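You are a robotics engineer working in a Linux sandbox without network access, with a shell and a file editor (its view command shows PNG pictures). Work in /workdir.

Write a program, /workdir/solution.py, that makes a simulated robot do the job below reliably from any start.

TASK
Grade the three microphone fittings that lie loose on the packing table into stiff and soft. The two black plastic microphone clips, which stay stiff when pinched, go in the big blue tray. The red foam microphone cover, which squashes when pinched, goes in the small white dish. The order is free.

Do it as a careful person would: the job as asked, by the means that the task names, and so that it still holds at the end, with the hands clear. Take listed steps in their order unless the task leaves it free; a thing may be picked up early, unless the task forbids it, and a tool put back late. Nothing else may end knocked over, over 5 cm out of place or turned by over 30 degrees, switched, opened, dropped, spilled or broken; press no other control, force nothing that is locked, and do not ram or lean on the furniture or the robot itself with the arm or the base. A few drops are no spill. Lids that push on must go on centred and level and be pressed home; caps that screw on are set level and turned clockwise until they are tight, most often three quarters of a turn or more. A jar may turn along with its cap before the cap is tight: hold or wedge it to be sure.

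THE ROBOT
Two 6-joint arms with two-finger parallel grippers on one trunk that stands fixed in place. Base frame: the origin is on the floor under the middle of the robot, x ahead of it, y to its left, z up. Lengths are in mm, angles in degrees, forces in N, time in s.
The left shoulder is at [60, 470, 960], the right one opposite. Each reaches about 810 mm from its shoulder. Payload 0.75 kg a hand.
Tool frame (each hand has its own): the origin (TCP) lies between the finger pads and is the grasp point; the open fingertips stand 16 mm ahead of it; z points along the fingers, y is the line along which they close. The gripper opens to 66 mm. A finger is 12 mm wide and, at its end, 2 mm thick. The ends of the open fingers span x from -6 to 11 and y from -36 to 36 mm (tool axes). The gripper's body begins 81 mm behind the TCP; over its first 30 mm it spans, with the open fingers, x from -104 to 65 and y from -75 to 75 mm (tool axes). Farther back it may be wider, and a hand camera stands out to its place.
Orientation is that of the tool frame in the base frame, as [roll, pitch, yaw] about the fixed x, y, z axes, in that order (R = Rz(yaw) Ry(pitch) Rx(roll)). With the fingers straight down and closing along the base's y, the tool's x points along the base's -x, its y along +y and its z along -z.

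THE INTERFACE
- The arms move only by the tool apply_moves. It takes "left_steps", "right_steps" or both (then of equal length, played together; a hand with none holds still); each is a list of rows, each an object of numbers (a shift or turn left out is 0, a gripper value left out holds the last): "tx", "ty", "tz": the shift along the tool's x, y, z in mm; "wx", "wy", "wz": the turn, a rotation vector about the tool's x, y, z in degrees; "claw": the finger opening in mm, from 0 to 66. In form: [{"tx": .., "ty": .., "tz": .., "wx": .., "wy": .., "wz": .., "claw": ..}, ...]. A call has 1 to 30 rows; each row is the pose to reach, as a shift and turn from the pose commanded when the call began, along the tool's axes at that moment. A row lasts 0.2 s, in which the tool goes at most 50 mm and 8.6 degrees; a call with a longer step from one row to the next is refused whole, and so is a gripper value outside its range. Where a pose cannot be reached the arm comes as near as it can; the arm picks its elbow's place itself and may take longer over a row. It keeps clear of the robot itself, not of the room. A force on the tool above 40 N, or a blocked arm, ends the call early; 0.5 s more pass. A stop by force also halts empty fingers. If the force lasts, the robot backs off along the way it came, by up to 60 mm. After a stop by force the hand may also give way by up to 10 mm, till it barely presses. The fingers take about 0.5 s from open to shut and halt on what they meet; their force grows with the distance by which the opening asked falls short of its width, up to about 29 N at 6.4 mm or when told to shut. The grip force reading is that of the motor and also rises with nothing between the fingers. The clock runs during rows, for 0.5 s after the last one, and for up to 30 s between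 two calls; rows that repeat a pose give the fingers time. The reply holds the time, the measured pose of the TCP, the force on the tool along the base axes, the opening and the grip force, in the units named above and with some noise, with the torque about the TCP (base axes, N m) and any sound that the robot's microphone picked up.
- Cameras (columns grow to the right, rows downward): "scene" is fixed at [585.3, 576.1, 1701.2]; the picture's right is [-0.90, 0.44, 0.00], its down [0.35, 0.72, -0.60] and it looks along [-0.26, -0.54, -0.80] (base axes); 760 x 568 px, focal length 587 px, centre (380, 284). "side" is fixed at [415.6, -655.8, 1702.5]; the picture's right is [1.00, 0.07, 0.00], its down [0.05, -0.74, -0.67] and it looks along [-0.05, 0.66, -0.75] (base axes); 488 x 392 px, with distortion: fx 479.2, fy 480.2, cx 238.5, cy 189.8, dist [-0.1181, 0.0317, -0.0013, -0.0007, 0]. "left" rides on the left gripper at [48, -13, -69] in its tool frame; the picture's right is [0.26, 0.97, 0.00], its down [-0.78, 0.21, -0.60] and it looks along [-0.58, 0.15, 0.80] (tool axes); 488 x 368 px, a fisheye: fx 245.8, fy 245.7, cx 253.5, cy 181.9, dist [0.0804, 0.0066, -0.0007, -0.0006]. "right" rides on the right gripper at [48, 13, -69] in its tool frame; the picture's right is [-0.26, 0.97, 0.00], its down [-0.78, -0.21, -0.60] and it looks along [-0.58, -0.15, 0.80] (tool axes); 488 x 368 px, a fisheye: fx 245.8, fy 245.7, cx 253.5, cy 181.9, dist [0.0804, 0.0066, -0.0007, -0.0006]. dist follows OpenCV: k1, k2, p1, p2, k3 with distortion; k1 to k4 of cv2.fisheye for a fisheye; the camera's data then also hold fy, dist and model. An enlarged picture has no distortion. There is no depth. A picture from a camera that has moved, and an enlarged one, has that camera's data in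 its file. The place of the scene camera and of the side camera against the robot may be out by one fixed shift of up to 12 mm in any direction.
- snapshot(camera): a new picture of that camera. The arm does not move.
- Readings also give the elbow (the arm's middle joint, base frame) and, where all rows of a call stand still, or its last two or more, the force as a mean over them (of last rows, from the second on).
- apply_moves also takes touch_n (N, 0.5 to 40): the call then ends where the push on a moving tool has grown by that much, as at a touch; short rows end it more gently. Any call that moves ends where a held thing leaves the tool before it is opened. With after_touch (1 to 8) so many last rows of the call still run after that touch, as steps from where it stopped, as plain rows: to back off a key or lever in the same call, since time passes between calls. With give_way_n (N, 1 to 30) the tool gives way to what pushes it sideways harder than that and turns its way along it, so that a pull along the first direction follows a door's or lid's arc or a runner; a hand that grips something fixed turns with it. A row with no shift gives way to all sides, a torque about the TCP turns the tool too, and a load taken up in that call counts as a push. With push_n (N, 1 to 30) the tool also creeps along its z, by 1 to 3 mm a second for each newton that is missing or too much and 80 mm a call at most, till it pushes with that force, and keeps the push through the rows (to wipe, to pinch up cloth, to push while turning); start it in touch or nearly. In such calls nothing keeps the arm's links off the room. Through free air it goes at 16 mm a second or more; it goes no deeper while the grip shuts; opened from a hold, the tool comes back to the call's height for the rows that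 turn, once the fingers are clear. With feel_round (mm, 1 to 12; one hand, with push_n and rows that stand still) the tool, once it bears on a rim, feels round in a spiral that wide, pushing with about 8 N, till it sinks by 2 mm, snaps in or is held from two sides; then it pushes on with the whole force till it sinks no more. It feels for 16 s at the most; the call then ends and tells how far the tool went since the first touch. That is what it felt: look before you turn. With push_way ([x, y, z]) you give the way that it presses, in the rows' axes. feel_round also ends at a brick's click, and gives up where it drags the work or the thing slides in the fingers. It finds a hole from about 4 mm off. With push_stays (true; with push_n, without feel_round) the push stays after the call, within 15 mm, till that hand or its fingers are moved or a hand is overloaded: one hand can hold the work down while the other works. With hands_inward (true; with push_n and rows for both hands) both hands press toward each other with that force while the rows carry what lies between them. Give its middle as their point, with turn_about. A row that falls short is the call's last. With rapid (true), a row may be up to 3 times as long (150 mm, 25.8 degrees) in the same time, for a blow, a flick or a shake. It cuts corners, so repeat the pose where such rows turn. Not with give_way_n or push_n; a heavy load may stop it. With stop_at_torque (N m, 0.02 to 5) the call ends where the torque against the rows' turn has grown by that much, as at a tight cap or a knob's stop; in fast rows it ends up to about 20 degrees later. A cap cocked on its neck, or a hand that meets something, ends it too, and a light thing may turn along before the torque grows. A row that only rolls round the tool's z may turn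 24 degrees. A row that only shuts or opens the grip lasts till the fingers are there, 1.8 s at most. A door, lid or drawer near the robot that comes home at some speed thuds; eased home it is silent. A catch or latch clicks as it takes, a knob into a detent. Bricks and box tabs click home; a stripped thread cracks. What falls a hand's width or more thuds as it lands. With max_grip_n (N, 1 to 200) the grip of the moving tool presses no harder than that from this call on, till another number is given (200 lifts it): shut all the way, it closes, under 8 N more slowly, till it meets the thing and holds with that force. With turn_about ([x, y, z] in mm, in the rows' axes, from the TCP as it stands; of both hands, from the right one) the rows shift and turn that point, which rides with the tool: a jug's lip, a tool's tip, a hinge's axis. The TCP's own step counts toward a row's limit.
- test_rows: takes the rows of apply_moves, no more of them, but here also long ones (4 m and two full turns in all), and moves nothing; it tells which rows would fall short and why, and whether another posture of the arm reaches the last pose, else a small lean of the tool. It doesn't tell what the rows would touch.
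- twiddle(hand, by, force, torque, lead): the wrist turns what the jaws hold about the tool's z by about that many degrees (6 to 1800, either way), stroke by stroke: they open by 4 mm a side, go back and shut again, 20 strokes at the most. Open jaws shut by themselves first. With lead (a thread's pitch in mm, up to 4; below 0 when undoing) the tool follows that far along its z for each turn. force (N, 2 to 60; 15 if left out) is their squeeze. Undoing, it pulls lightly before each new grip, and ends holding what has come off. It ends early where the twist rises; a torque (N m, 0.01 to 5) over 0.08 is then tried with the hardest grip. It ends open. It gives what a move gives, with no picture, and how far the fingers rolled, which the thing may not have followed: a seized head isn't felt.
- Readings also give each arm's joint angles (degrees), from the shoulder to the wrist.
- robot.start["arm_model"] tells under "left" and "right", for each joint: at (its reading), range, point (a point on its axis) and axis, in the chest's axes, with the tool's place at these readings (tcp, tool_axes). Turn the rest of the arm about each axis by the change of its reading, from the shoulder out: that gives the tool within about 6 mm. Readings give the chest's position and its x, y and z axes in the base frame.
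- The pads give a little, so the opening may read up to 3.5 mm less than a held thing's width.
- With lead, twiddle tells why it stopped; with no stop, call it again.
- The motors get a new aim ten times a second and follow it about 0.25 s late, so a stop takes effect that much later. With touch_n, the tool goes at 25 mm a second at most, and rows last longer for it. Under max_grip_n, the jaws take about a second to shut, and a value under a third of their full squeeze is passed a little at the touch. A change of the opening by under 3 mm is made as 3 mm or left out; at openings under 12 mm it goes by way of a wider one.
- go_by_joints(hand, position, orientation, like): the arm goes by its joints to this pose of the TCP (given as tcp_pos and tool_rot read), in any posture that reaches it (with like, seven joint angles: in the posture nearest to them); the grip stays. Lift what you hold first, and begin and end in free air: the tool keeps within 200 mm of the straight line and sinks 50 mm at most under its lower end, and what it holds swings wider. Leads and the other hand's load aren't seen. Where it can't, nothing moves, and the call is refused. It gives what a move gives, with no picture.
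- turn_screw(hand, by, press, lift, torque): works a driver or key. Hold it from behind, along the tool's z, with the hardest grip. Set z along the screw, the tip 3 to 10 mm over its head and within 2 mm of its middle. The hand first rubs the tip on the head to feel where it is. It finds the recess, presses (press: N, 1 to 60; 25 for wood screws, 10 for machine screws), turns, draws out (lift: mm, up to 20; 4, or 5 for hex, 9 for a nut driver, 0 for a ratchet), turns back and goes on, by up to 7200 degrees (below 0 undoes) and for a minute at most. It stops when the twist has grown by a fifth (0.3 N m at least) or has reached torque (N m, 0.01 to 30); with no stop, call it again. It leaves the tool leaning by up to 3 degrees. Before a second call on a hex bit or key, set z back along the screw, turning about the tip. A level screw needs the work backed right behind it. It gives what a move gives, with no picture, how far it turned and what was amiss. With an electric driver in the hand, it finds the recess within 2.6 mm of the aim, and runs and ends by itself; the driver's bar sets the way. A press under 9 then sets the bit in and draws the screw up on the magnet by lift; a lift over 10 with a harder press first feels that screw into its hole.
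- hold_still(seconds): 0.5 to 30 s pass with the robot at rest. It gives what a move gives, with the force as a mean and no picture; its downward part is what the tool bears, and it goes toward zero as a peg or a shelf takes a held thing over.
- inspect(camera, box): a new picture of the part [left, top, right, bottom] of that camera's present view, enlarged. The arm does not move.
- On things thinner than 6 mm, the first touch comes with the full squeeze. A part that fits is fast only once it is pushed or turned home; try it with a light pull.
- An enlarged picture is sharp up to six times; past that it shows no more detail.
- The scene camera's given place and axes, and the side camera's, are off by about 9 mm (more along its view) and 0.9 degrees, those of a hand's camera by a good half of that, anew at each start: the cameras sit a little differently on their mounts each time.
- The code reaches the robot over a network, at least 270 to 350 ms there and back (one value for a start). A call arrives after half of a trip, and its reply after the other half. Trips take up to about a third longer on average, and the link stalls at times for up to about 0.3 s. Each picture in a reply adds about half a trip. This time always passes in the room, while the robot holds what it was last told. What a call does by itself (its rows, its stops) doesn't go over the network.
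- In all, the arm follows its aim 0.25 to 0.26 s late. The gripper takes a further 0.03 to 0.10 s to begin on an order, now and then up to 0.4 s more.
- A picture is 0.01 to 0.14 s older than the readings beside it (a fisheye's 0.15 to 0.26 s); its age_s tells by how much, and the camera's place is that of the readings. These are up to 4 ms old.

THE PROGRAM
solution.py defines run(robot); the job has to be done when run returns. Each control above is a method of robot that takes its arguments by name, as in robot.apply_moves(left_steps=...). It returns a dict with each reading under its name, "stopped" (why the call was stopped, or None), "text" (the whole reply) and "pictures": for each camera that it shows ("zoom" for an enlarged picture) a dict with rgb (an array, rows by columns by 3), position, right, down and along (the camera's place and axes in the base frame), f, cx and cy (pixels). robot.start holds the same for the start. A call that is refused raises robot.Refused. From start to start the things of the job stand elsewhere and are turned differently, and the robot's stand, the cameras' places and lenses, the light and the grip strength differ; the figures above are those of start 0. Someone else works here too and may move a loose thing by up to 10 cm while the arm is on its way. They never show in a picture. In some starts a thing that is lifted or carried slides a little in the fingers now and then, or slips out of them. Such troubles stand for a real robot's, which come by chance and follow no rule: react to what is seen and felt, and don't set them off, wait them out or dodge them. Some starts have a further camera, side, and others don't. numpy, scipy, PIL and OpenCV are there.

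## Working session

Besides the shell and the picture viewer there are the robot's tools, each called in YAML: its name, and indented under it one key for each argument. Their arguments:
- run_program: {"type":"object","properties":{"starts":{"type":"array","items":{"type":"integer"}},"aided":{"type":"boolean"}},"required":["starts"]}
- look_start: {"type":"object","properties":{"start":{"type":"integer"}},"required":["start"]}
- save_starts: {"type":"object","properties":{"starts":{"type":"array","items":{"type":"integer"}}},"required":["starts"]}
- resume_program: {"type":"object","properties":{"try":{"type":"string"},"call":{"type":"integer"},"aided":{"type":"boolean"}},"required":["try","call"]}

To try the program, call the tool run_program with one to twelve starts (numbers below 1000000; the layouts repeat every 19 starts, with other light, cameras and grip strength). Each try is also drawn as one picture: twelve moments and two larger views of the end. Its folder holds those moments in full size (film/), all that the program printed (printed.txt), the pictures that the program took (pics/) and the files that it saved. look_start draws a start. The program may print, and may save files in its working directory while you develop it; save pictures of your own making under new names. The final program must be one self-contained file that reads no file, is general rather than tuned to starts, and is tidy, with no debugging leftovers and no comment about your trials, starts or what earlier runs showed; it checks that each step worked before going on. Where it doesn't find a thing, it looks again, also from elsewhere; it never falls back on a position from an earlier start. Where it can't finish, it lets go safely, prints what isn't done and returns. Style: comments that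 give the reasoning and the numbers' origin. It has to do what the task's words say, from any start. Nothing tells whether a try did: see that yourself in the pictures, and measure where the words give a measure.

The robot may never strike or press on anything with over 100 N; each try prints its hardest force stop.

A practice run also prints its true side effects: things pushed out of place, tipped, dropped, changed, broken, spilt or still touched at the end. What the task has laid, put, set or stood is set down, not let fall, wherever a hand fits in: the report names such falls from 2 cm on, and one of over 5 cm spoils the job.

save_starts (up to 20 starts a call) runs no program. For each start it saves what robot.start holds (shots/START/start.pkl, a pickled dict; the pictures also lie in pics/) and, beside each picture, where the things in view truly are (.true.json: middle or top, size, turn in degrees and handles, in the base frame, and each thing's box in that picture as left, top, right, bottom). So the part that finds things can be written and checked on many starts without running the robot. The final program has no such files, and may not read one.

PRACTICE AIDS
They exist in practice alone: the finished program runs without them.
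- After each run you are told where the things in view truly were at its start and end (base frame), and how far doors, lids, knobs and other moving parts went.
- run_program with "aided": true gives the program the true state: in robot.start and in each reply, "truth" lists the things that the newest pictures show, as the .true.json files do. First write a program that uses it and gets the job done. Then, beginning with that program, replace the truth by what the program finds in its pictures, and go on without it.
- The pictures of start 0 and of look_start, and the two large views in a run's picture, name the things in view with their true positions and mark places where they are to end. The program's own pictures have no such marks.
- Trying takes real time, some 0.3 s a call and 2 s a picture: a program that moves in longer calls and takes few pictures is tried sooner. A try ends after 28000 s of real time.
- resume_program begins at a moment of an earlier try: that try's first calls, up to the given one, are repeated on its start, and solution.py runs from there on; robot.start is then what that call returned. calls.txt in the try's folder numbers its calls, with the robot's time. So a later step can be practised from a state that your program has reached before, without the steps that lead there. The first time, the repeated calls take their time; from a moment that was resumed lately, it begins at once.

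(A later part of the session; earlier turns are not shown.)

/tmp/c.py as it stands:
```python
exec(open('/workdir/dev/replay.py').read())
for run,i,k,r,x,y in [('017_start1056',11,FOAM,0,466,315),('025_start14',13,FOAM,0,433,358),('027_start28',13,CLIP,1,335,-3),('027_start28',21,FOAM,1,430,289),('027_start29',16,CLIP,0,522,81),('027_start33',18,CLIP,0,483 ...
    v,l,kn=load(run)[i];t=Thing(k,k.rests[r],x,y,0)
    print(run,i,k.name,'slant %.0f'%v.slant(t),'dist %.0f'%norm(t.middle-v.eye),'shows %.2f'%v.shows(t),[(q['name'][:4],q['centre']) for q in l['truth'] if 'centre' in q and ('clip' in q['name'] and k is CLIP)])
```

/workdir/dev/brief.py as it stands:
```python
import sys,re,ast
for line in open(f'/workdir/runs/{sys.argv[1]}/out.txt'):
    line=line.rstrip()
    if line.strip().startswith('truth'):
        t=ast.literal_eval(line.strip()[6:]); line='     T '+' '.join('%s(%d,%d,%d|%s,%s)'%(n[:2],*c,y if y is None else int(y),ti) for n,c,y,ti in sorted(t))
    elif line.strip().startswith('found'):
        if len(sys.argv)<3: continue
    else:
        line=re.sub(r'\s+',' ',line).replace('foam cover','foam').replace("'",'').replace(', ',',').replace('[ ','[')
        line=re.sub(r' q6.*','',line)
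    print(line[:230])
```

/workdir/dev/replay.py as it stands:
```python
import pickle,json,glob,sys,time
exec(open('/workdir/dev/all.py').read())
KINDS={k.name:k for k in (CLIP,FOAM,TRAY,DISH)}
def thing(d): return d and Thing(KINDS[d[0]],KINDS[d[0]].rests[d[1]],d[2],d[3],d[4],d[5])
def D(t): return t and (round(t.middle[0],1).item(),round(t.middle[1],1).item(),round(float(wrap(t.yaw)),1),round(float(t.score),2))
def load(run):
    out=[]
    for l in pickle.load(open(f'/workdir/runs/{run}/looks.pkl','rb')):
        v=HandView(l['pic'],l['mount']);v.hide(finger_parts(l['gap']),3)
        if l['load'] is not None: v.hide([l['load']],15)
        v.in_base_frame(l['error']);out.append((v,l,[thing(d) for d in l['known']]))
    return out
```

run_program:
  starts: [30,26,28,23,36,37,22,32]
  aided: true

```text
start 30: the program ran to its end; ended at 367 s after 201 calls; force stops 0; side effects: none; picture: runs/028_start30/film.png
truly, at the start (base frame, mm): microphone clip middle [442.0, 98.0, 878.0], turned -73.0 degrees; outgoing mail tray top [520.0, -160.0, 863.0], turned 90.0 degrees; microphone clip middle [574.0, 46.0, 878.0], turned 3.0 degrees; foam windscreen middle [470.0, 170.0, 895.0]; pick dish top [470.0, 310.0, 863.0], turned 90.0 degrees; pick dish middle [470.0, 310.0, 867.0], turned 90.0 degrees; outgoing mail tray middle [520.0, -160.0, 885.0], turned 90.0 degrees; rubber stamp middle [465.0, -380.0, 896.0], turned -90.0 degrees; postal scale power key middle [707.0, 190.0, 893.0], slid to -0.0 (shut 0.0, open 3.0)
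truly, at the end (base frame, mm): microphone clip middle [542.0, -103.0, 879.0], turned -62.0 degrees; outgoing mail tray top [523.0, -191.0, 863.0], turned 92.0 degrees; microphone clip middle [476.0, -103.0, 879.0], turned -85.0 degrees; foam windscreen middle [474.0, 311.0, 898.0]; pick dish top [470.0, 310.0, 863.0], turned 90.0 degrees; rubber stamp middle [465.0, -480.0, 896.0], turned -90.0 degrees; rubber stamp middle [465.0, -380.0, 896.0], turned -90.0 degrees; print transfer middle [435.0, 650.0, 860.0], its own corners [[385.0, 715.0, 860.0], [385.0, 585.0, 860.0], [485.0, 585.0, 860.0], [485.0, 715.0, 860.0]], 100% lying open; pick dish middle [470.0, 310.0, 867.0], turned 90.0 degrees; sealer timer knob middle [606.0, 578.0, 885.0], turned to 0.0 degrees (shut 0.0, open 270.0); ink pad middle [635.0, -410.0, 868.0], turned -90.0 degrees; outgoing mail tray middle [523.0, -191.0, 885.0], turned 92.0 degrees
truly, parts that move: postal scale power key slides from 0 (shut) to 3 (open) mm: -0 at the start, -0 to -0 on the way, -0 at the end; postal scale tare key slides from 0 (shut) to 3 (open) mm: -0 at the start, -0 to -0 on the way, -0 at the end; postage print key slides from 0 (shut) to 3 (open) mm: -0 at the start, -0 to -0 on the way, -0 at the end; sealer arm turns from 0 (shut) to 22 (open) degrees: -0 at the start, -0 to -0 on the way, -0 at the end; sealer timer knob turns from 0 (shut) to 270 (open) degrees: 0 at the start, 0 to 0 on the way, 0 at the end; scale pan slides from 0 (shut) to 10 (open) mm: 0.6 at the start, 0.6 to 0.6 on the way, 0.6 at the end
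The clip, 34 mm wide, pinches to 33 mm: stiff.
INJECT drop clip
Trying again, as it fell.
The clip, 34 mm wide, pinches to 33 mm: stiff.
INJECT drop clip
Trying again, as it fell.
The foam cover, 60 mm wide, pinches to 6 mm: soft.
INJECT drop foam
Trying again, as it fell.
The foam cover, 60 mm wide, pinches to 8 mm: soft.
Trying again, as the pinch on the clip ended at 23 mm.
The clip, 39 mm wide, pinches to 40 mm: stiff.
The clip, 39 mm wide, pinches to 41 mm: stiff.
Trying again, as the left hand was stopped in row 5 (left hand): the held thing left the tool; the commanded pose is now the measured one.
The clip, 39 mm wide, pinches to 39 mm: stiff.
Done: 1 of 1 foam cover(s) in the white dish.
Done: 2 of 2 clip(s) in the blue tray.

start 26: the program ran to its end; ended at 288 s after 151 calls; force stops 0; side effects: none; picture: runs/028_start26/film.png
truly, at the start (base frame, mm): microphone clip middle [446.0, 75.0, 878.0], turned 110.0 degrees; outgoing mail tray top [520.0, -160.0, 863.0], turned 90.0 degrees; microphone clip middle [595.0, 109.0, 878.0], turned -38.0 degrees; foam windscreen middle [470.0, 170.0, 895.0]; pick dish top [470.0, 310.0, 863.0], turned 90.0 degrees; pick dish middle [470.0, 310.0, 867.0], turned 90.0 degrees; outgoing mail tray middle [520.0, -160.0, 885.0], turned 90.0 degrees; postal scale power key middle [707.0, 190.0, 893.0], slid to -0.0 (shut 0.0, open 3.0); rubber stamp middle [465.0, -380.0, 896.0], turned -90.0 degrees
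truly, at the end (base frame, mm): microphone clip middle [467.0, -72.0, 881.0], turned 35.0 degrees; outgoing mail tray top [520.0, -159.0, 863.0], turned 90.0 degrees; microphone clip middle [542.0, -85.0, 881.0], turned -155.0 degrees; foam windscreen middle [477.0, 314.0, 896.0]; pick dish top [470.0, 310.0, 863.0], turned 90.0 degrees; rubber stamp middle [465.0, -480.0, 896.0], turned -90.0 degrees; rubber stamp middle [465.0, -380.0, 896.0], turned -90.0 degrees; print transfer middle [435.0, 650.0, 860.0], its own corners [[385.0, 715.0, 860.0], [385.0, 585.0, 860.0], [485.0, 585.0, 860.0], [485.0, 715.0, 860.0]], 100% lying open; pick dish middle [470.0, 310.0, 867.0], turned 90.0 degrees; sealer timer knob middle [606.0, 578.0, 885.0], turned to 0.0 degrees (shut 0.0, open 270.0); ink pad middle [635.0, -410.0, 868.0], turned -90.0 degrees; outgoing mail tray middle [520.0, -159.0, 885.0], turned 90.0 degrees
truly, parts that move: postal scale power key slides from 0 (shut) to 3 (open) mm: -0 at the start, -0 to -0 on the way, -0 at the end; sealer timer knob turns from 0 (shut) to 270 (open) degrees: 0 at the start, 0 to 0 on the way, 0 at the end; postal scale tare key slides from 0 (shut) to 3 (open) mm: -0 at the start, -0 to -0 on the way, -0 at the end; postage print key slides from 0 (shut) to 3 (open) mm: -0 at the start, -0 to -0 on the way, -0 at the end; sealer arm turns from 0 (shut) to 22 (open) degrees: -0 at the start, -0 to -0 on the way, -0 at the end; scale pan slides from 0 (shut) to 10 (open) mm: 0.6 at the start, 0.6 to 0.6 on the way, 0.6 at the end
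The foam cover, 60 mm wide, pinches to 8 mm: soft.
INJECT drop foam
Trying again, as it fell.
The foam cover, 58 mm wide, pinches to 17 mm: soft.
The clip, 34 mm wide, pinches to 33 mm: stiff.
INJECT drop clip
Trying again, as it fell.
The clip, 34 mm wide, pinches to 33 mm: stiff.
INJECT drop clip
Trying again, as it fell.
The clip, 34 mm wide, pinches to 35 mm: stiff.
The clip, 34 mm wide, pinches to 33 mm: stiff.
Done: 1 of 1 foam cover(s) in the white dish.
Done: 2 of 2 clip(s) in the blue tray.

start 28: the program ran to its end; ended at 305 s after 162 calls; force stops 0; side effects: none; picture: runs/028_start28/film.png
truly, at the start (base frame, mm): microphone clip middle [315.0, -12.0, 878.0], turned -34.0 degrees; outgoing mail tray top [470.0, -160.0, 863.0], turned 90.0 degrees; microphone clip middle [567.0, 96.0, 878.0], turned -44.0 degrees; foam windscreen middle [420.0, 170.0, 895.0]; pick dish top [420.0, 310.0, 863.0], turned 90.0 degrees; pick dish middle [420.0, 310.0, 867.0], turned 90.0 degrees; outgoing mail tray middle [470.0, -160.0, 885.0], turned 90.0 degrees; rubber stamp middle [415.0, -380.0, 896.0], turned -90.0 degrees; postal scale power key middle [657.0, 190.0, 893.0], slid to -0.0 (shut 0.0, open 3.0); postal scale tare key middle [657.0, 30.0, 893.0], slid to -0.0 (shut 0.0, open 3.0)
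truly, at the end (base frame, mm): microphone clip middle [439.0, -87.0, 879.0], turned -72.0 degrees; outgoing mail tray top [470.0, -160.0, 863.0], turned 90.0 degrees; microphone clip middle [502.0, -88.0, 879.0], turned 106.0 degrees; foam windscreen middle [434.0, 306.0, 900.0]; pick dish top [420.0, 310.0, 863.0], turned 90.0 degrees; rubber stamp middle [415.0, -480.0, 896.0], turned -90.0 degrees; rubber stamp middle [415.0, -380.0, 896.0], turned -90.0 degrees; print transfer middle [385.0, 650.0, 860.0], its own corners [[335.0, 715.0, 860.0], [335.0, 585.0, 860.0], [435.0, 585.0, 860.0], [435.0, 715.0, 860.0]], 100% lying open; sealer timer knob middle [556.0, 578.0, 885.0], turned to 0.0 degrees (shut 0.0, open 270.0); pick dish middle [420.0, 310.0, 867.0], turned 90.0 degrees; ink pad middle [585.0, -410.0, 868.0], turned -90.0 degrees; outgoing mail tray middle [470.0, -160.0, 885.0], turned 90.0 degrees; sealer arm middle [714.0, 560.0, 992.0], turned to -0.0 degrees (shut 0.0, open 22.0)
truly, parts that move: postal scale power key slides from 0 (shut) to 3 (open) mm: -0 at the start, -0 to -0 on the way, -0 at the end; postal scale tare key slides from 0 (shut) to 3 (open) mm: -0 at the start, -0 to -0 on the way, -0 at the end; sealer timer knob turns from 0 (shut) to 270 (open) degrees: 0 at the start, 0 to 0 on the way, 0 at the end; sealer arm turns from 0 (shut) to 22 (open) degrees: -0 at the start, -0 to -0 on the way, -0 at the end; postage print key slides from 0 (shut) to 3 (open) mm: -0 at the start, -0 to -0 on the way, -0 at the end; scale pan slides from 0 (shut) to 10 (open) mm: 0.6 at the start, 0.6 to 0.6 on the way, 0.6 at the end
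The foam cover, 60 mm wide, pinches to 7 mm: soft.
INJECT drop foam
Trying again, as it fell.
The foam cover, 60 mm wide, pinches to 6 mm: soft.
The clip, 34 mm wide, pinches to 33 mm: stiff.
INJECT drop clip
Trying again, as it fell.
The clip, 34 mm wide, pinches to 34 mm: stiff.
INJECT drop clip
Trying again, as it fell.
The clip, 39 mm wide, pinches to 41 mm: stiff.
The clip, 39 mm wide, pinches to 39 mm: stiff.
Done: 1 of 1 foam cover(s) in the white dish.
Done: 2 of 2 clip(s) in the blue tray.

start 23: the program ran to its end; ended at 323 s after 154 calls; force stops 0; side effects: none; picture: runs/028_start23/film.png
truly, at the start (base frame, mm): microphone clip middle [381.0, 61.0, 878.0], turned -96.0 degrees; outgoing mail tray top [470.0, -160.0, 863.0], turned 90.0 degrees; microphone clip middle [590.0, 138.0, 878.0], turned 169.0 degrees; foam windscreen middle [420.0, 170.0, 895.0]; pick dish top [420.0, 310.0, 863.0], turned 90.0 degrees; pick dish middle [420.0, 310.0, 867.0], turned 90.0 degrees; outgoing mail tray middle [470.0, -160.0, 885.0], turned 90.0 degrees; postal scale power key middle [657.0, 190.0, 893.0], slid to -0.0 (shut 0.0, open 3.0); rubber stamp middle [415.0, -380.0, 896.0], turned -90.0 degrees; postal scale tare key middle [657.0, 30.0, 893.0], slid to -0.0 (shut 0.0, open 3.0)
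truly, at the end (base frame, mm): microphone clip middle [525.0, -117.0, 881.0], turned 123.0 degrees; outgoing mail tray top [470.0, -160.0, 863.0], turned 90.0 degrees; microphone clip middle [600.0, -14.0, 878.0], turned -156.0 degrees; foam windscreen middle [424.0, 312.0, 898.0]; pick dish top [420.0, 310.0, 863.0], turned 90.0 degrees; rubber stamp middle [415.0, -480.0, 896.0], turned -90.0 degrees; rubber stamp middle [415.0, -380.0, 896.0], turned -90.0 degrees; print transfer middle [385.0, 650.0, 860.0], its own corners [[335.0, 715.0, 860.0], [335.0, 585.0, 860.0], [435.0, 585.0, 860.0], [435.0, 715.0, 860.0]], 100% lying open; sealer timer knob middle [556.0, 578.0, 885.0], turned to 0.0 degrees (shut 0.0, open 270.0); pick dish middle [420.0, 310.0, 867.0], turned 90.0 degrees; ink pad middle [585.0, -410.0, 868.0], turned -90.0 degrees; outgoing mail tray middle [470.0, -160.0, 885.0], turned 90.0 degrees; sealer arm middle [714.0, 560.0, 992.0], turned to -0.0 degrees (shut 0.0, open 22.0)
truly, parts that move: postal scale power key slides from 0 (shut) to 3 (open) mm: -0 at the start, -0 to -0 on the way, -0 at the end; postal scale tare key slides from 0 (shut) to 3 (open) mm: -0 at the start, -0 to -0 on the way, -0 at the end; sealer timer knob turns from 0 (shut) to 270 (open) degrees: 0 at the start, 0 to 0 on the way, 0 at the end; sealer arm turns from 0 (shut) to 22 (open) degrees: -0 at the start, -0 to -0 on the way, -0 at the end; postage print key slides from 0 (shut) to 3 (open) mm: -0 at the start, -0 to -0 on the way, -0 at the end; scale pan slides from 0 (shut) to 10 (open) mm: 0.6 at the start, 0.6 to 0.6 on the way, 0.6 at the end
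The foam cover, 60 mm wide, pinches to 7 mm: soft.
INJECT drop foam
Trying again, as it fell.
The foam cover, 60 mm wide, pinches to 7 mm: soft.
The clip, 34 mm wide, pinches to 33 mm: stiff.
INJECT drop clip
Trying again, as it fell.
The clip, 34 mm wide, pinches to 33 mm: stiff.
INJECT drop clip
Trying again, as it fell.
Trying again, as the fingers cannot get at the clip.
Trying again, as the fingers cannot get at the clip.
Trying again, as the fingers cannot get at the clip.
Trying again, as the fingers cannot get at the clip.
Trying again, as the fingers cannot get at the clip.
Done: 1 of 1 foam cover(s) in the white dish.
Not done: 1 of 2 clip(s) in the blue tray.

start 36: the program ran to its end; ended at 271 s after 143 calls; force stops 0; side effects: none; picture: runs/028_start36/film.png
truly, at the start (base frame, mm): microphone clip middle [405.0, 120.0, 878.0], turned 95.0 degrees; outgoing mail tray top [470.0, -110.0, 863.0], turned 90.0 degrees; microphone clip middle [592.0, 154.0, 878.0], turned 172.0 degrees; foam windscreen middle [420.0, 220.0, 895.0]; pick dish top [420.0, 360.0, 863.0], turned 90.0 degrees; pick dish middle [420.0, 360.0, 867.0], turned 90.0 degrees; outgoing mail tray middle [470.0, -110.0, 885.0], turned 90.0 degrees; postal scale power key middle [657.0, 240.0, 893.0], slid to -0.0 (shut 0.0, open 3.0); sealer timer knob middle [556.0, 628.0, 885.0], turned to 0.0 degrees (shut 0.0, open 270.0); postal scale tare key middle [657.0, 80.0, 893.0], slid to -0.0 (shut 0.0, open 3.0)
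truly, at the end (base frame, mm): microphone clip middle [473.0, -22.0, 881.0], turned 50.0 degrees; outgoing mail tray top [470.0, -110.0, 863.0], turned 90.0 degrees; microphone clip middle [431.0, -68.0, 881.0], turned -145.0 degrees; foam windscreen middle [423.0, 359.0, 898.0]; pick dish top [420.0, 360.0, 863.0], turned 90.0 degrees; rubber stamp middle [415.0, -430.0, 896.0], turned -90.0 degrees; rubber stamp middle [415.0, -330.0, 896.0], turned -90.0 degrees; print transfer middle [385.0, 700.0, 860.0], its own corners [[335.0, 765.0, 860.0], [335.0, 635.0, 860.0], [435.0, 635.0, 860.0], [435.0, 765.0, 860.0]], 100% lying open; pick dish middle [420.0, 360.0, 867.0], turned 90.0 degrees; sealer timer knob middle [556.0, 628.0, 885.0], turned to 0.0 degrees (shut 0.0, open 270.0); ink pad middle [585.0, -360.0, 868.0], turned -90.0 degrees; sealer arm middle [714.0, 610.0, 992.0], turned to -0.0 degrees (shut 0.0, open 22.0)
truly, parts that move: postal scale power key slides from 0 (shut) to 3 (open) mm: -0 at the start, -0 to -0 on the way, -0 at the end; sealer timer knob turns from 0 (shut) to 270 (open) degrees: 0 at the start, 0 to 0 on the way, 0 at the end; postal scale tare key slides from 0 (shut) to 3 (open) mm: -0 at the start, -0 to -0 on the way, -0 at the end; sealer arm turns from 0 (shut) to 22 (open) degrees: -0 at the start, -0 to -0 on the way, -0 at the end; postage print key slides from 0 (shut) to 3 (open) mm: -0 at the start, -0 to -0 on the way, -0 at the end; scale pan slides from 0 (shut) to 10 (open) mm: 0.6 at the start, 0.6 to 0.6 on the way, 0.6 at the end
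The foam cover, 60 mm wide, pinches to 10 mm: soft.
INJECT drop foam
Trying again, as it fell.
The foam cover, 60 mm wide, pinches to 6 mm: soft.
The clip, 34 mm wide, pinches to 33 mm: stiff.
INJECT drop clip
Trying again, as it fell.
The clip, 34 mm wide, pinches to 34 mm: stiff.
INJECT drop clip
Trying again, as it fell.
The clip, 34 mm wide, pinches to 33 mm: stiff.
The clip, 34 mm wide, pinches to 33 mm: stiff.
Done: 1 of 1 foam cover(s) in the white dish.
Done: 2 of 2 clip(s) in the blue tray.

start 37: the program ran to its end; ended at 323 s after 178 calls; force stops 0; side effects: none; picture: runs/028_start37/film.png
truly, at the start (base frame, mm): microphone clip middle [380.0, 104.0, 878.0], turned -134.0 degrees; outgoing mail tray top [470.0, -110.0, 863.0], turned 90.0 degrees; microphone clip middle [576.0, 242.0, 878.0], turned -45.0 degrees; foam windscreen middle [420.0, 220.0, 895.0]; pick dish top [420.0, 360.0, 863.0], turned 90.0 degrees; outgoing mail tray middle [470.0, -110.0, 885.0], turned 90.0 degrees; pick dish middle [420.0, 360.0, 867.0], turned 90.0 degrees; rubber stamp middle [415.0, -330.0, 896.0], turned -90.0 degrees; postal scale tare key middle [657.0, 80.0, 893.0], slid to -0.0 (shut 0.0, open 3.0); postal scale power key middle [657.0, 240.0, 893.0], slid to -0.0 (shut 0.0, open 3.0)
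truly, at the end (base frame, mm): microphone clip middle [506.0, -40.0, 881.0], turned -140.0 degrees; outgoing mail tray top [470.0, -109.0, 863.0], turned 90.0 degrees; microphone clip middle [424.0, -30.0, 881.0], turned -140.0 degrees; foam windscreen middle [419.0, 362.0, 896.0]; pick dish top [420.0, 360.0, 863.0], turned 90.0 degrees; rubber stamp middle [415.0, -430.0, 896.0], turned -90.0 degrees; rubber stamp middle [415.0, -330.0, 896.0], turned -90.0 degrees; pick dish middle [420.0, 360.0, 867.0], turned 90.0 degrees; print transfer middle [385.0, 700.0, 860.0], its own corners [[335.0, 765.0, 860.0], [335.0, 635.0, 860.0], [435.0, 635.0, 860.0], [435.0, 765.0, 860.0]], 100% lying open; sealer timer knob middle [556.0, 628.0, 885.0], turned to 0.0 degrees (shut 0.0, open 270.0); ink pad middle [585.0, -360.0, 868.0], turned -90.0 degrees; sealer arm middle [714.0, 610.0, 992.0], turned to -0.0 degrees (shut 0.0, open 22.0)
truly, parts that move: postal scale tare key slides from 0 (shut) to 3 (open) mm: -0 at the start, -0 to -0 on the way, -0 at the end; postal scale power key slides from 0 (shut) to 3 (open) mm: -0 at the start, -0 to -0 on the way, -0 at the end; sealer timer knob turns from 0 (shut) to 270 (open) degrees: 0 at the start, 0 to 0 on the way, 0 at the end; sealer arm turns from 0 (shut) to 22 (open) degrees: -0 at the start, -0 to -0 on the way, -0 at the end; postage print key slides from 0 (shut) to 3 (open) mm: -0 at the start, -0 to -0 on the way, -0 at the end; scale pan slides from 0 (shut) to 10 (open) mm: 0.6 at the start, 0.6 to 0.6 on the way, 0.6 at the end
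The foam cover, 60 mm wide, pinches to 6 mm: soft.
INJECT drop foam
Trying again, as it fell.
The foam cover, 58 mm wide, pinches to 20 mm: soft.
The clip, 34 mm wide, pinches to 33 mm: stiff.
INJECT drop clip
Trying again, as it fell.
The clip, 34 mm wide, pinches to 33 mm: stiff.
INJECT drop clip
Trying again, as it fell.
The clip, 34 mm wide, pinches to 33 mm: stiff.
The clip, 34 mm wide, pinches to 33 mm: stiff.
The clip, 34 mm wide, pinches to 33 mm: stiff.
Done: 1 of 1 foam cover(s) in the white dish.
Done: 2 of 2 clip(s) in the blue tray.

start 22: the program ran to its end; ended at 293 s after 159 calls; force stops 0; side effects: none; picture: runs/028_start22/film.png
truly, at the start (base frame, mm): microphone clip middle [392.0, 131.0, 878.0], turned -129.0 degrees; outgoing mail tray top [470.0, -110.0, 863.0], turned 90.0 degrees; microphone clip middle [507.0, 187.0, 878.0], turned 159.0 degrees; foam windscreen middle [420.0, 220.0, 895.0]; pick dish top [420.0, 360.0, 863.0], turned 90.0 degrees; pick dish middle [420.0, 360.0, 867.0], turned 90.0 degrees; rubber stamp middle [415.0, -430.0, 896.0], turned -90.0 degrees; rubber stamp middle [415.0, -330.0, 896.0], turned -90.0 degrees; postal scale power key middle [657.0, 240.0, 893.0], slid to -0.0 (shut 0.0, open 3.0); ink pad middle [585.0, -360.0, 868.0], turned -90.0 degrees; sealer timer knob middle [556.0, 628.0, 885.0], turned to 0.0 degrees (shut 0.0, open 270.0); print transfer middle [385.0, 700.0, 860.0], its own corners [[335.0, 765.0, 860.0], [335.0, 635.0, 860.0], [435.0, 635.0, 860.0], [435.0, 765.0, 860.0]], 100% lying open; postal scale tare key middle [657.0, 80.0, 893.0], slid to -0.0 (shut 0.0, open 3.0)
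truly, at the end (base frame, mm): microphone clip middle [427.0, -35.0, 881.0], turned -145.0 degrees; outgoing mail tray top [470.0, -110.0, 863.0], turned 90.0 degrees; microphone clip middle [486.0, -30.0, 881.0], turned -175.0 degrees; foam windscreen middle [419.0, 366.0, 895.0]; pick dish top [420.0, 360.0, 863.0], turned 90.0 degrees; rubber stamp middle [415.0, -430.0, 896.0], turned -90.0 degrees; rubber stamp middle [415.0, -330.0, 896.0], turned -90.0 degrees; pick dish middle [420.0, 360.0, 867.0], turned 90.0 degrees; print transfer middle [385.0, 700.0, 860.0], its own corners [[335.0, 765.0, 860.0], [335.0, 635.0, 860.0], [435.0, 635.0, 860.0], [435.0, 765.0, 860.0]], 100% lying open; sealer timer knob middle [556.0, 628.0, 885.0], turned to 0.0 degrees (shut 0.0, open 270.0); ink pad middle [585.0, -360.0, 868.0], turned -90.0 degrees; sealer arm middle [714.0, 610.0, 992.0], turned to -0.0 degrees (shut 0.0, open 22.0)
truly, parts that move: postal scale power key slides from 0 (shut) to 3 (open) mm: -0 at the start, -0 to -0 on the way, -0 at the end; sealer timer knob turns from 0 (shut) to 270 (open) degrees: 0 at the start, 0 to 0 on the way, 0 at the end; postal scale tare key slides from 0 (shut) to 3 (open) mm: -0 at the start, -0 to -0 on the way, -0 at the end; sealer arm turns from 0 (shut) to 22 (open) degrees: -0 at the start, -0 to -0 on the way, -0 at the end; postage print key slides from 0 (shut) to 3 (open) mm: -0 at the start, -0 to -0 on the way, -0 at the end; scale pan slides from 0 (shut) to 10 (open) mm: 0.6 at the start, 0.6 to 0.6 on the way, 0.6 at the end
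The foam cover, 60 mm wide, pinches to 11 mm: soft.
INJECT drop foam
Trying again, as it fell.
The clip, 34 mm wide, pinches to 33 mm: stiff.
INJECT drop clip
Trying again, as it fell.
The clip, 34 mm wide, pinches to 33 mm: stiff.
INJECT drop clip
Trying again, as it fell.
The clip, 34 mm wide, pinches to 33 mm: stiff.
The clip, 34 mm wide, pinches to 33 mm: stiff.
The foam cover, 58 mm wide, pinches to 24 mm: soft.
Done: 1 of 1 foam cover(s) in the white dish.
Done: 2 of 2 clip(s) in the blue tray.

start 32: the program ran to its end; ended at 283 s after 149 calls; force stops 0; side effects: none; picture: runs/028_start32/film.png
truly, at the start (base frame, mm): microphone clip middle [486.0, 74.0, 878.0], turned -131.0 degrees; outgoing mail tray top [470.0, -160.0, 863.0], turned 90.0 degrees; microphone clip middle [564.0, 174.0, 878.0], turned -85.0 degrees; foam windscreen middle [420.0, 170.0, 895.0]; pick dish top [420.0, 310.0, 863.0], turned 90.0 degrees; pick dish middle [420.0, 310.0, 867.0], turned 90.0 degrees; outgoing mail tray middle [470.0, -160.0, 885.0], turned 90.0 degrees; postal scale power key middle [657.0, 190.0, 893.0], slid to -0.0 (shut 0.0, open 3.0); rubber stamp middle [415.0, -380.0, 896.0], turned -90.0 degrees; postal scale tare key middle [657.0, 30.0, 893.0], slid to -0.0 (shut 0.0, open 3.0); sealer timer knob middle [556.0, 578.0, 885.0], turned to 0.0 degrees (shut 0.0, open 270.0)
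truly, at the end (base frame, mm): microphone clip middle [431.0, -94.0, 881.0], turned -149.0 degrees; outgoing mail tray top [470.0, -159.0, 863.0], turned 90.0 degrees; microphone clip middle [495.0, -84.0, 881.0], turned -164.0 degrees; foam windscreen middle [425.0, 312.0, 898.0]; pick dish top [420.0, 310.0, 863.0], turned 90.0 degrees; rubber stamp middle [415.0, -380.0, 896.0], turned -90.0 degrees; rubber stamp middle [415.0, -480.0, 896.0], turned -90.0 degrees; print transfer middle [385.0, 650.0, 860.0], its own corners [[335.0, 715.0, 860.0], [335.0, 585.0, 860.0], [435.0, 585.0, 860.0], [435.0, 715.0, 860.0]], 100% lying open; sealer timer knob middle [556.0, 578.0, 885.0], turned to 0.0 degrees (shut 0.0, open 270.0); pick dish middle [420.0, 310.0, 867.0], turned 90.0 degrees; ink pad middle [585.0, -410.0, 868.0], turned -90.0 degrees; outgoing mail tray middle [470.0, -159.0, 885.0], turned 90.0 degrees; sealer arm middle [714.0, 560.0, 992.0], turned to -0.0 degrees (shut 0.0, open 22.0)
truly, parts that move: postal scale power key slides from 0 (shut) to 3 (open) mm: -0 at the start, -0 to -0 on the way, -0 at the end; postal scale tare key slides from 0 (shut) to 3 (open) mm: -0 at the start, -0 to -0 on the way, -0 at the end; sealer timer knob turns from 0 (shut) to 270 (open) degrees: 0 at the start, 0 to 0 on the way, 0 at the end; sealer arm turns from 0 (shut) to 22 (open) degrees: -0 at the start, -0 to -0 on the way, -0 at the end; postage print key slides from 0 (shut) to 3 (open) mm: -0 at the start, -0 to -0 on the way, -0 at the end; scale pan slides from 0 (shut) to 10 (open) mm: 0.6 at the start, 0.6 to 0.6 on the way, 0.6 at the end
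The foam cover, 60 mm wide, pinches to 6 mm: soft.
INJECT drop foam
Trying again, as it fell.
The foam cover, 60 mm wide, pinches to 8 mm: soft.
The clip, 34 mm wide, pinches to 33 mm: stiff.
INJECT drop clip
Trying again, as it fell.
The clip, 34 mm wide, pinches to 33 mm: stiff.
INJECT drop clip
Trying again, as it fell.
The clip, 34 mm wide, pinches to 33 mm: stiff.
The clip, 34 mm wide, pinches to 33 mm: stiff.
Done: 1 of 1 foam cover(s) in the white dish.
Done: 2 of 2 clip(s) in the blue tray.
```

```bash
cd /workdir/dev; python3 brief.py 028_start30 | awk '/ended at 23/{n++} n>=1' | grep -v "call [0-9]* ({claw: 66\|elbow\|joints allow\|chest" | sed -E 's/\[\(foam[^)]*\),?/[/; s/ fo\([^)]*\)//; s/ pi\([^)]*\)//' | cut -c1-170 | awk '/40 mm: stiff/{m++} m>=1' | head -64; sed -i "s/for q in l\['truth'\]/for q in l['truth'] or []/" /tmp/c.py; python3 /tmp/c.py | cut -c1-150
```

```text
PRINT The clip,39 mm wide,pinches to 40 mm: stiff.
== bring_in call 133
== place call 133
 release [549 -91 906 -42 -31 -54] (clip,1,558.3,-104.1,-144,0.0) tilt 8 room 0
 glide 134 [570 58 973 -53 -5 -104] D 570 miss [-2.4 -1.4 -28. ] 2.8deg F 32 gap 39.5
 glide 135 [570 58 973 -53 -5 -104] D 570 miss [-0.7 0.6 -2.6] 0.5deg F 8 gap 39.5
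 glide 136 [549 -91 973 -52 -39 -54] D 570 miss [-0.4 2.4 29.6] 2.0deg F 24 gap 39.4
 glide 137 [549 -91 973 -52 -39 -54] D 570 miss [1.8 -0.4 1.9] 0.6deg F 16 gap 39.5
LOOK 25 call 138 err [-4.8 3.4 -2.9] (533.7,-188.0,94,1.0,0.36) (484.8,314.7,92,0.98) [(clip,1,500.4,-15.2,-57,0.94)]
     T mi(490,-15,876|-148,90) mi(555,-113,964|115,91) ou(519,-193,885|91,0)
 release [536 -86 901 -39 -28 -54] (clip,1,545.2,-98.2,-144,0.0) tilt 4 room 1
 glide 139 [536 -86 973 -48 -36 -55] D 570 miss [2.7 -1.7 -20.8] 0.7deg F 23 gap 39.4
 glide 140 [536 -86 973 -48 -36 -55] D 570 miss [-0.6 0.7 -11.1] 1.4deg F 24 gap 39.4
== set_down call 140
 glide 141 [536 -86 931 -46 -34 -55] D 570 miss [-0.6 0.2 32. ] 2.0deg F 10 gap 39.4
 glide 142 [536 -86 931 -46 -34 -55] D 570 miss [-0.5 -1. 3.2] 0.3deg F 10 gap 39.4
 glide 143 [536 -86 897 -39 -28 -54] D 587 miss [-0. -3.4 14.8] 2.1deg F 28 gap 39.4
 call 144 ({claw: 0.0},{max_grip_n: 3.0}) gap 40.0 F 4.1 {}
 glide 145 [536 -86 897 -39 -28 -54] D 587 miss [-0.3 -3.8 14.3] 1.7deg F 15 gap 40.0
 glide 146 [536 -86 897 -39 -28 -54] D 587 miss [-0. -3.9 13.8] 1.8deg F 19 gap 40.0
 call 147 ({claw: 49.0},{max_grip_n: 200}) gap 48.5 F 0.0 {}
 glide 148 [536 -90 971 -49 -36 -56] D 571 miss [0.8 4.4 -57.3] 5.8deg F 30 gap 48.8
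 glide 149 [536 -90 971 -49 -36 -56] D 571 miss [3.2 5.8 -25.2] 2.7deg F 9 gap 49.0
 glide 150 [536 -90 971 -49 -36 -56] D 571 miss [2. 1.3 -1. ] 0.5deg F 9 gap 49.0
== check_home call 151
 glide 152 [538 -89 1003 -51 -38 -55] D 571 miss [-0.2 -0.4 1.6] 0.5deg F 27 gap 66.0
 glide 153 [467 13 1055 -24 -21 -50] D 571 miss [-4.4 0.3 1.9] 0.5deg F 9 gap 66.0
LOOK 26 call 154 err [-3. 2.8 -1.6] (532.7,-186.9,95,0.97,0.78) (484.8,314.7,92,0.98) [(clip,1,500.4,-15.2,-57,0.94),(clip,1,551.0,-102.3,-150,0.68)]
     T mi(490,-15,876|-148,90) mi(542,-100,879|-62,90) ou(523,-187,885|92,0)
== pick call 154
 grasp [494 -14 891 -49 15 -134] roll -30 twist -86 room 6
 glide 155 [514 54 990 -53 12 -137] D 572 miss [0.5 0.8 25.7] 2.4deg F 27 gap 66.0
 glide 156 [514 54 990 -53 12 -137] D 572 miss [1.6 0.5 6.6] 0.7deg F 6 gap 66.0
 glide 157 [514 54 947 -50 14 -135] D 572 miss [0.9 0.7 -0.2] 0.3deg F 5 gap 66.0
LOOK 27 call 158 err [-5.2 2.1 -2. ] (543.3,-185.4,95,0.89,1.0) (484.8,314.7,92,0.98) [(clip,1,561.5,-100.8,-150,0.0),(clip,1,500.0,-15.1,-55,0.84)]
     T mi(490,-15,876|-148,90) mi(542,-100,879|-62,90) ou(523,-187,885|92,0)
 grasp [493 -14 891 -50 14 -133] roll -30 twist -85 room 6
 glide 159 [502 16 916 -52 13 -134] D 571 miss [-1.5 1.1 -2.9] 0.6deg F 8 gap 66.0
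 call 160 ({claw: 55.0},{max_grip_n: 200}) gap 55.0 F 0.1 {}
LOOK 28 call 161 err [-5.9 1.8 -1.7] (539.7,-186.1,96,0.85,0.82) (484.8,314.7,92,0.98) [(clip,1,557.9,-101.5,-150,0.0),(clip,1,498.0,-14.3,-55,0.63)]
     T mi(490,-15,876|-148,90) mi(542,-100,879|-62,90) ou(523,-187,885|92,0)
 grasp [491 -13 891 -50 13 -133] roll -30 twist -84 room 7
 glide 162 [491 -13 891 -50 13 -133] D 581 miss [-0.3 0.6 -0.8] 0.2deg F 29 gap 55.0
 call 163 ({claw: 0.0},{max_grip_n: 200}) gap 41.1 F 22.4 {}
PRINT The clip,39 mm wide,pinches to 41 mm: stiff.
== bring_in call 163
== place call 163
 release [486 -122 900 -54 -10 -86] (clip,1,488.1,-121.4,6,0.0) tilt 12 room 6
stopped in row 5 (left hand): the held thing left the tool; the commanded pose is now the measured one gap 0.0 F 19.8 STOP stopped in row 5 (left hand): the held thing le
PRINT Trying again,as the left hand was stopped in row 5 (left hand): the held thing left the tool; the commanded pose is now the measured one.
== recover call 164
 call 165 ({claw: 0.0},{max_grip_n: 200}) gap 0.0 F 19.2 {}
 glide 166 [489 -17 990 -59 9 -138] D 570 miss [-0.6 -1.1 -18.1] 1.8deg F 32 gap 0.0
 glide 167 [489 -17 990 -59 9 -138] D 570 miss [-0.7 -0.3 -1.3] 0.3deg F 15 gap 0.0
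 glide 169 [489 -16 1021 -61 8 -139] D 571 miss [-0.3 0.8 -4.7] 0.6deg F 11 gap 65.7
 glide 170 [436 63 1064 -15 -13 -49] D 568 miss [1.1 0.9 1.9] 0.8deg F 8 gap 65.7
LOOK 29 call 171 err [1.5 2.9 -1.4] (538.6,-192.2,95,0.93,0.75) (484.8,314.7,92,0.98) [(clip,1,556.8,-107.6,-150,0.0),(clip,0,486.5,-15.5,-43,0.93)]
     T mi(482,-15,876|-130,90) mi(542,-103,879|-62,90) ou(523,-191,885|92,0)
== pick call 171
 grasp [478 -20 898 -46 11 -124] roll -21 twist -75 room 10
 glide 172 [494 45 990 -46 11 -124] D 567 miss [-2.7 1. 25. ] 1.9deg F 25 gap 65.7
 glide 173 [494 45 990 -46 11 -124] D 567 miss [-0.2 -1.3 0.8] 0.6deg F 26 gap 65.7
 glide 174 [494 45 958 -46 11 -124] D 559 miss [0.8 -0.4 4. ] 0.5deg F 6 gap 65.7
LOOK 30 call 175 err [-4.8 1.9 -1.9] (543.9,-188.9,96,0.86,0.95) (484.8,314.7,92,0.98) [(clip,1,562.2,-104.3,-150,0.0),(clip,1,491.1,-16.0,-38,0.85)]
017_start1056 11 foam cover slant 73 dist 336 shows 0.54 []
025_start14 13 foam cover slant 69 dist 360 shows 0.69 []
027_start28 13 clip slant 66 dist 395 shows 0.63 [('micr', [315.0, -12.0, 878.0]), ('micr', [567.0, 96.0, 878.0])]
027_start28 21 foam cover slant 67 dist 299 shows 0.58 []
027_start29 16 clip slant 72 dist 248 shows 0.84 [('micr', [328.0, 127.0, 878.0]), ('micr', [518.0, 61.0, 876.0])]
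027_start33 18 clip slant 20 dist 162 shows 0.73 [('micr', [418.0, 88.0, 878.0]), ('micr', [483.0, 110.0, 878.0])]
```

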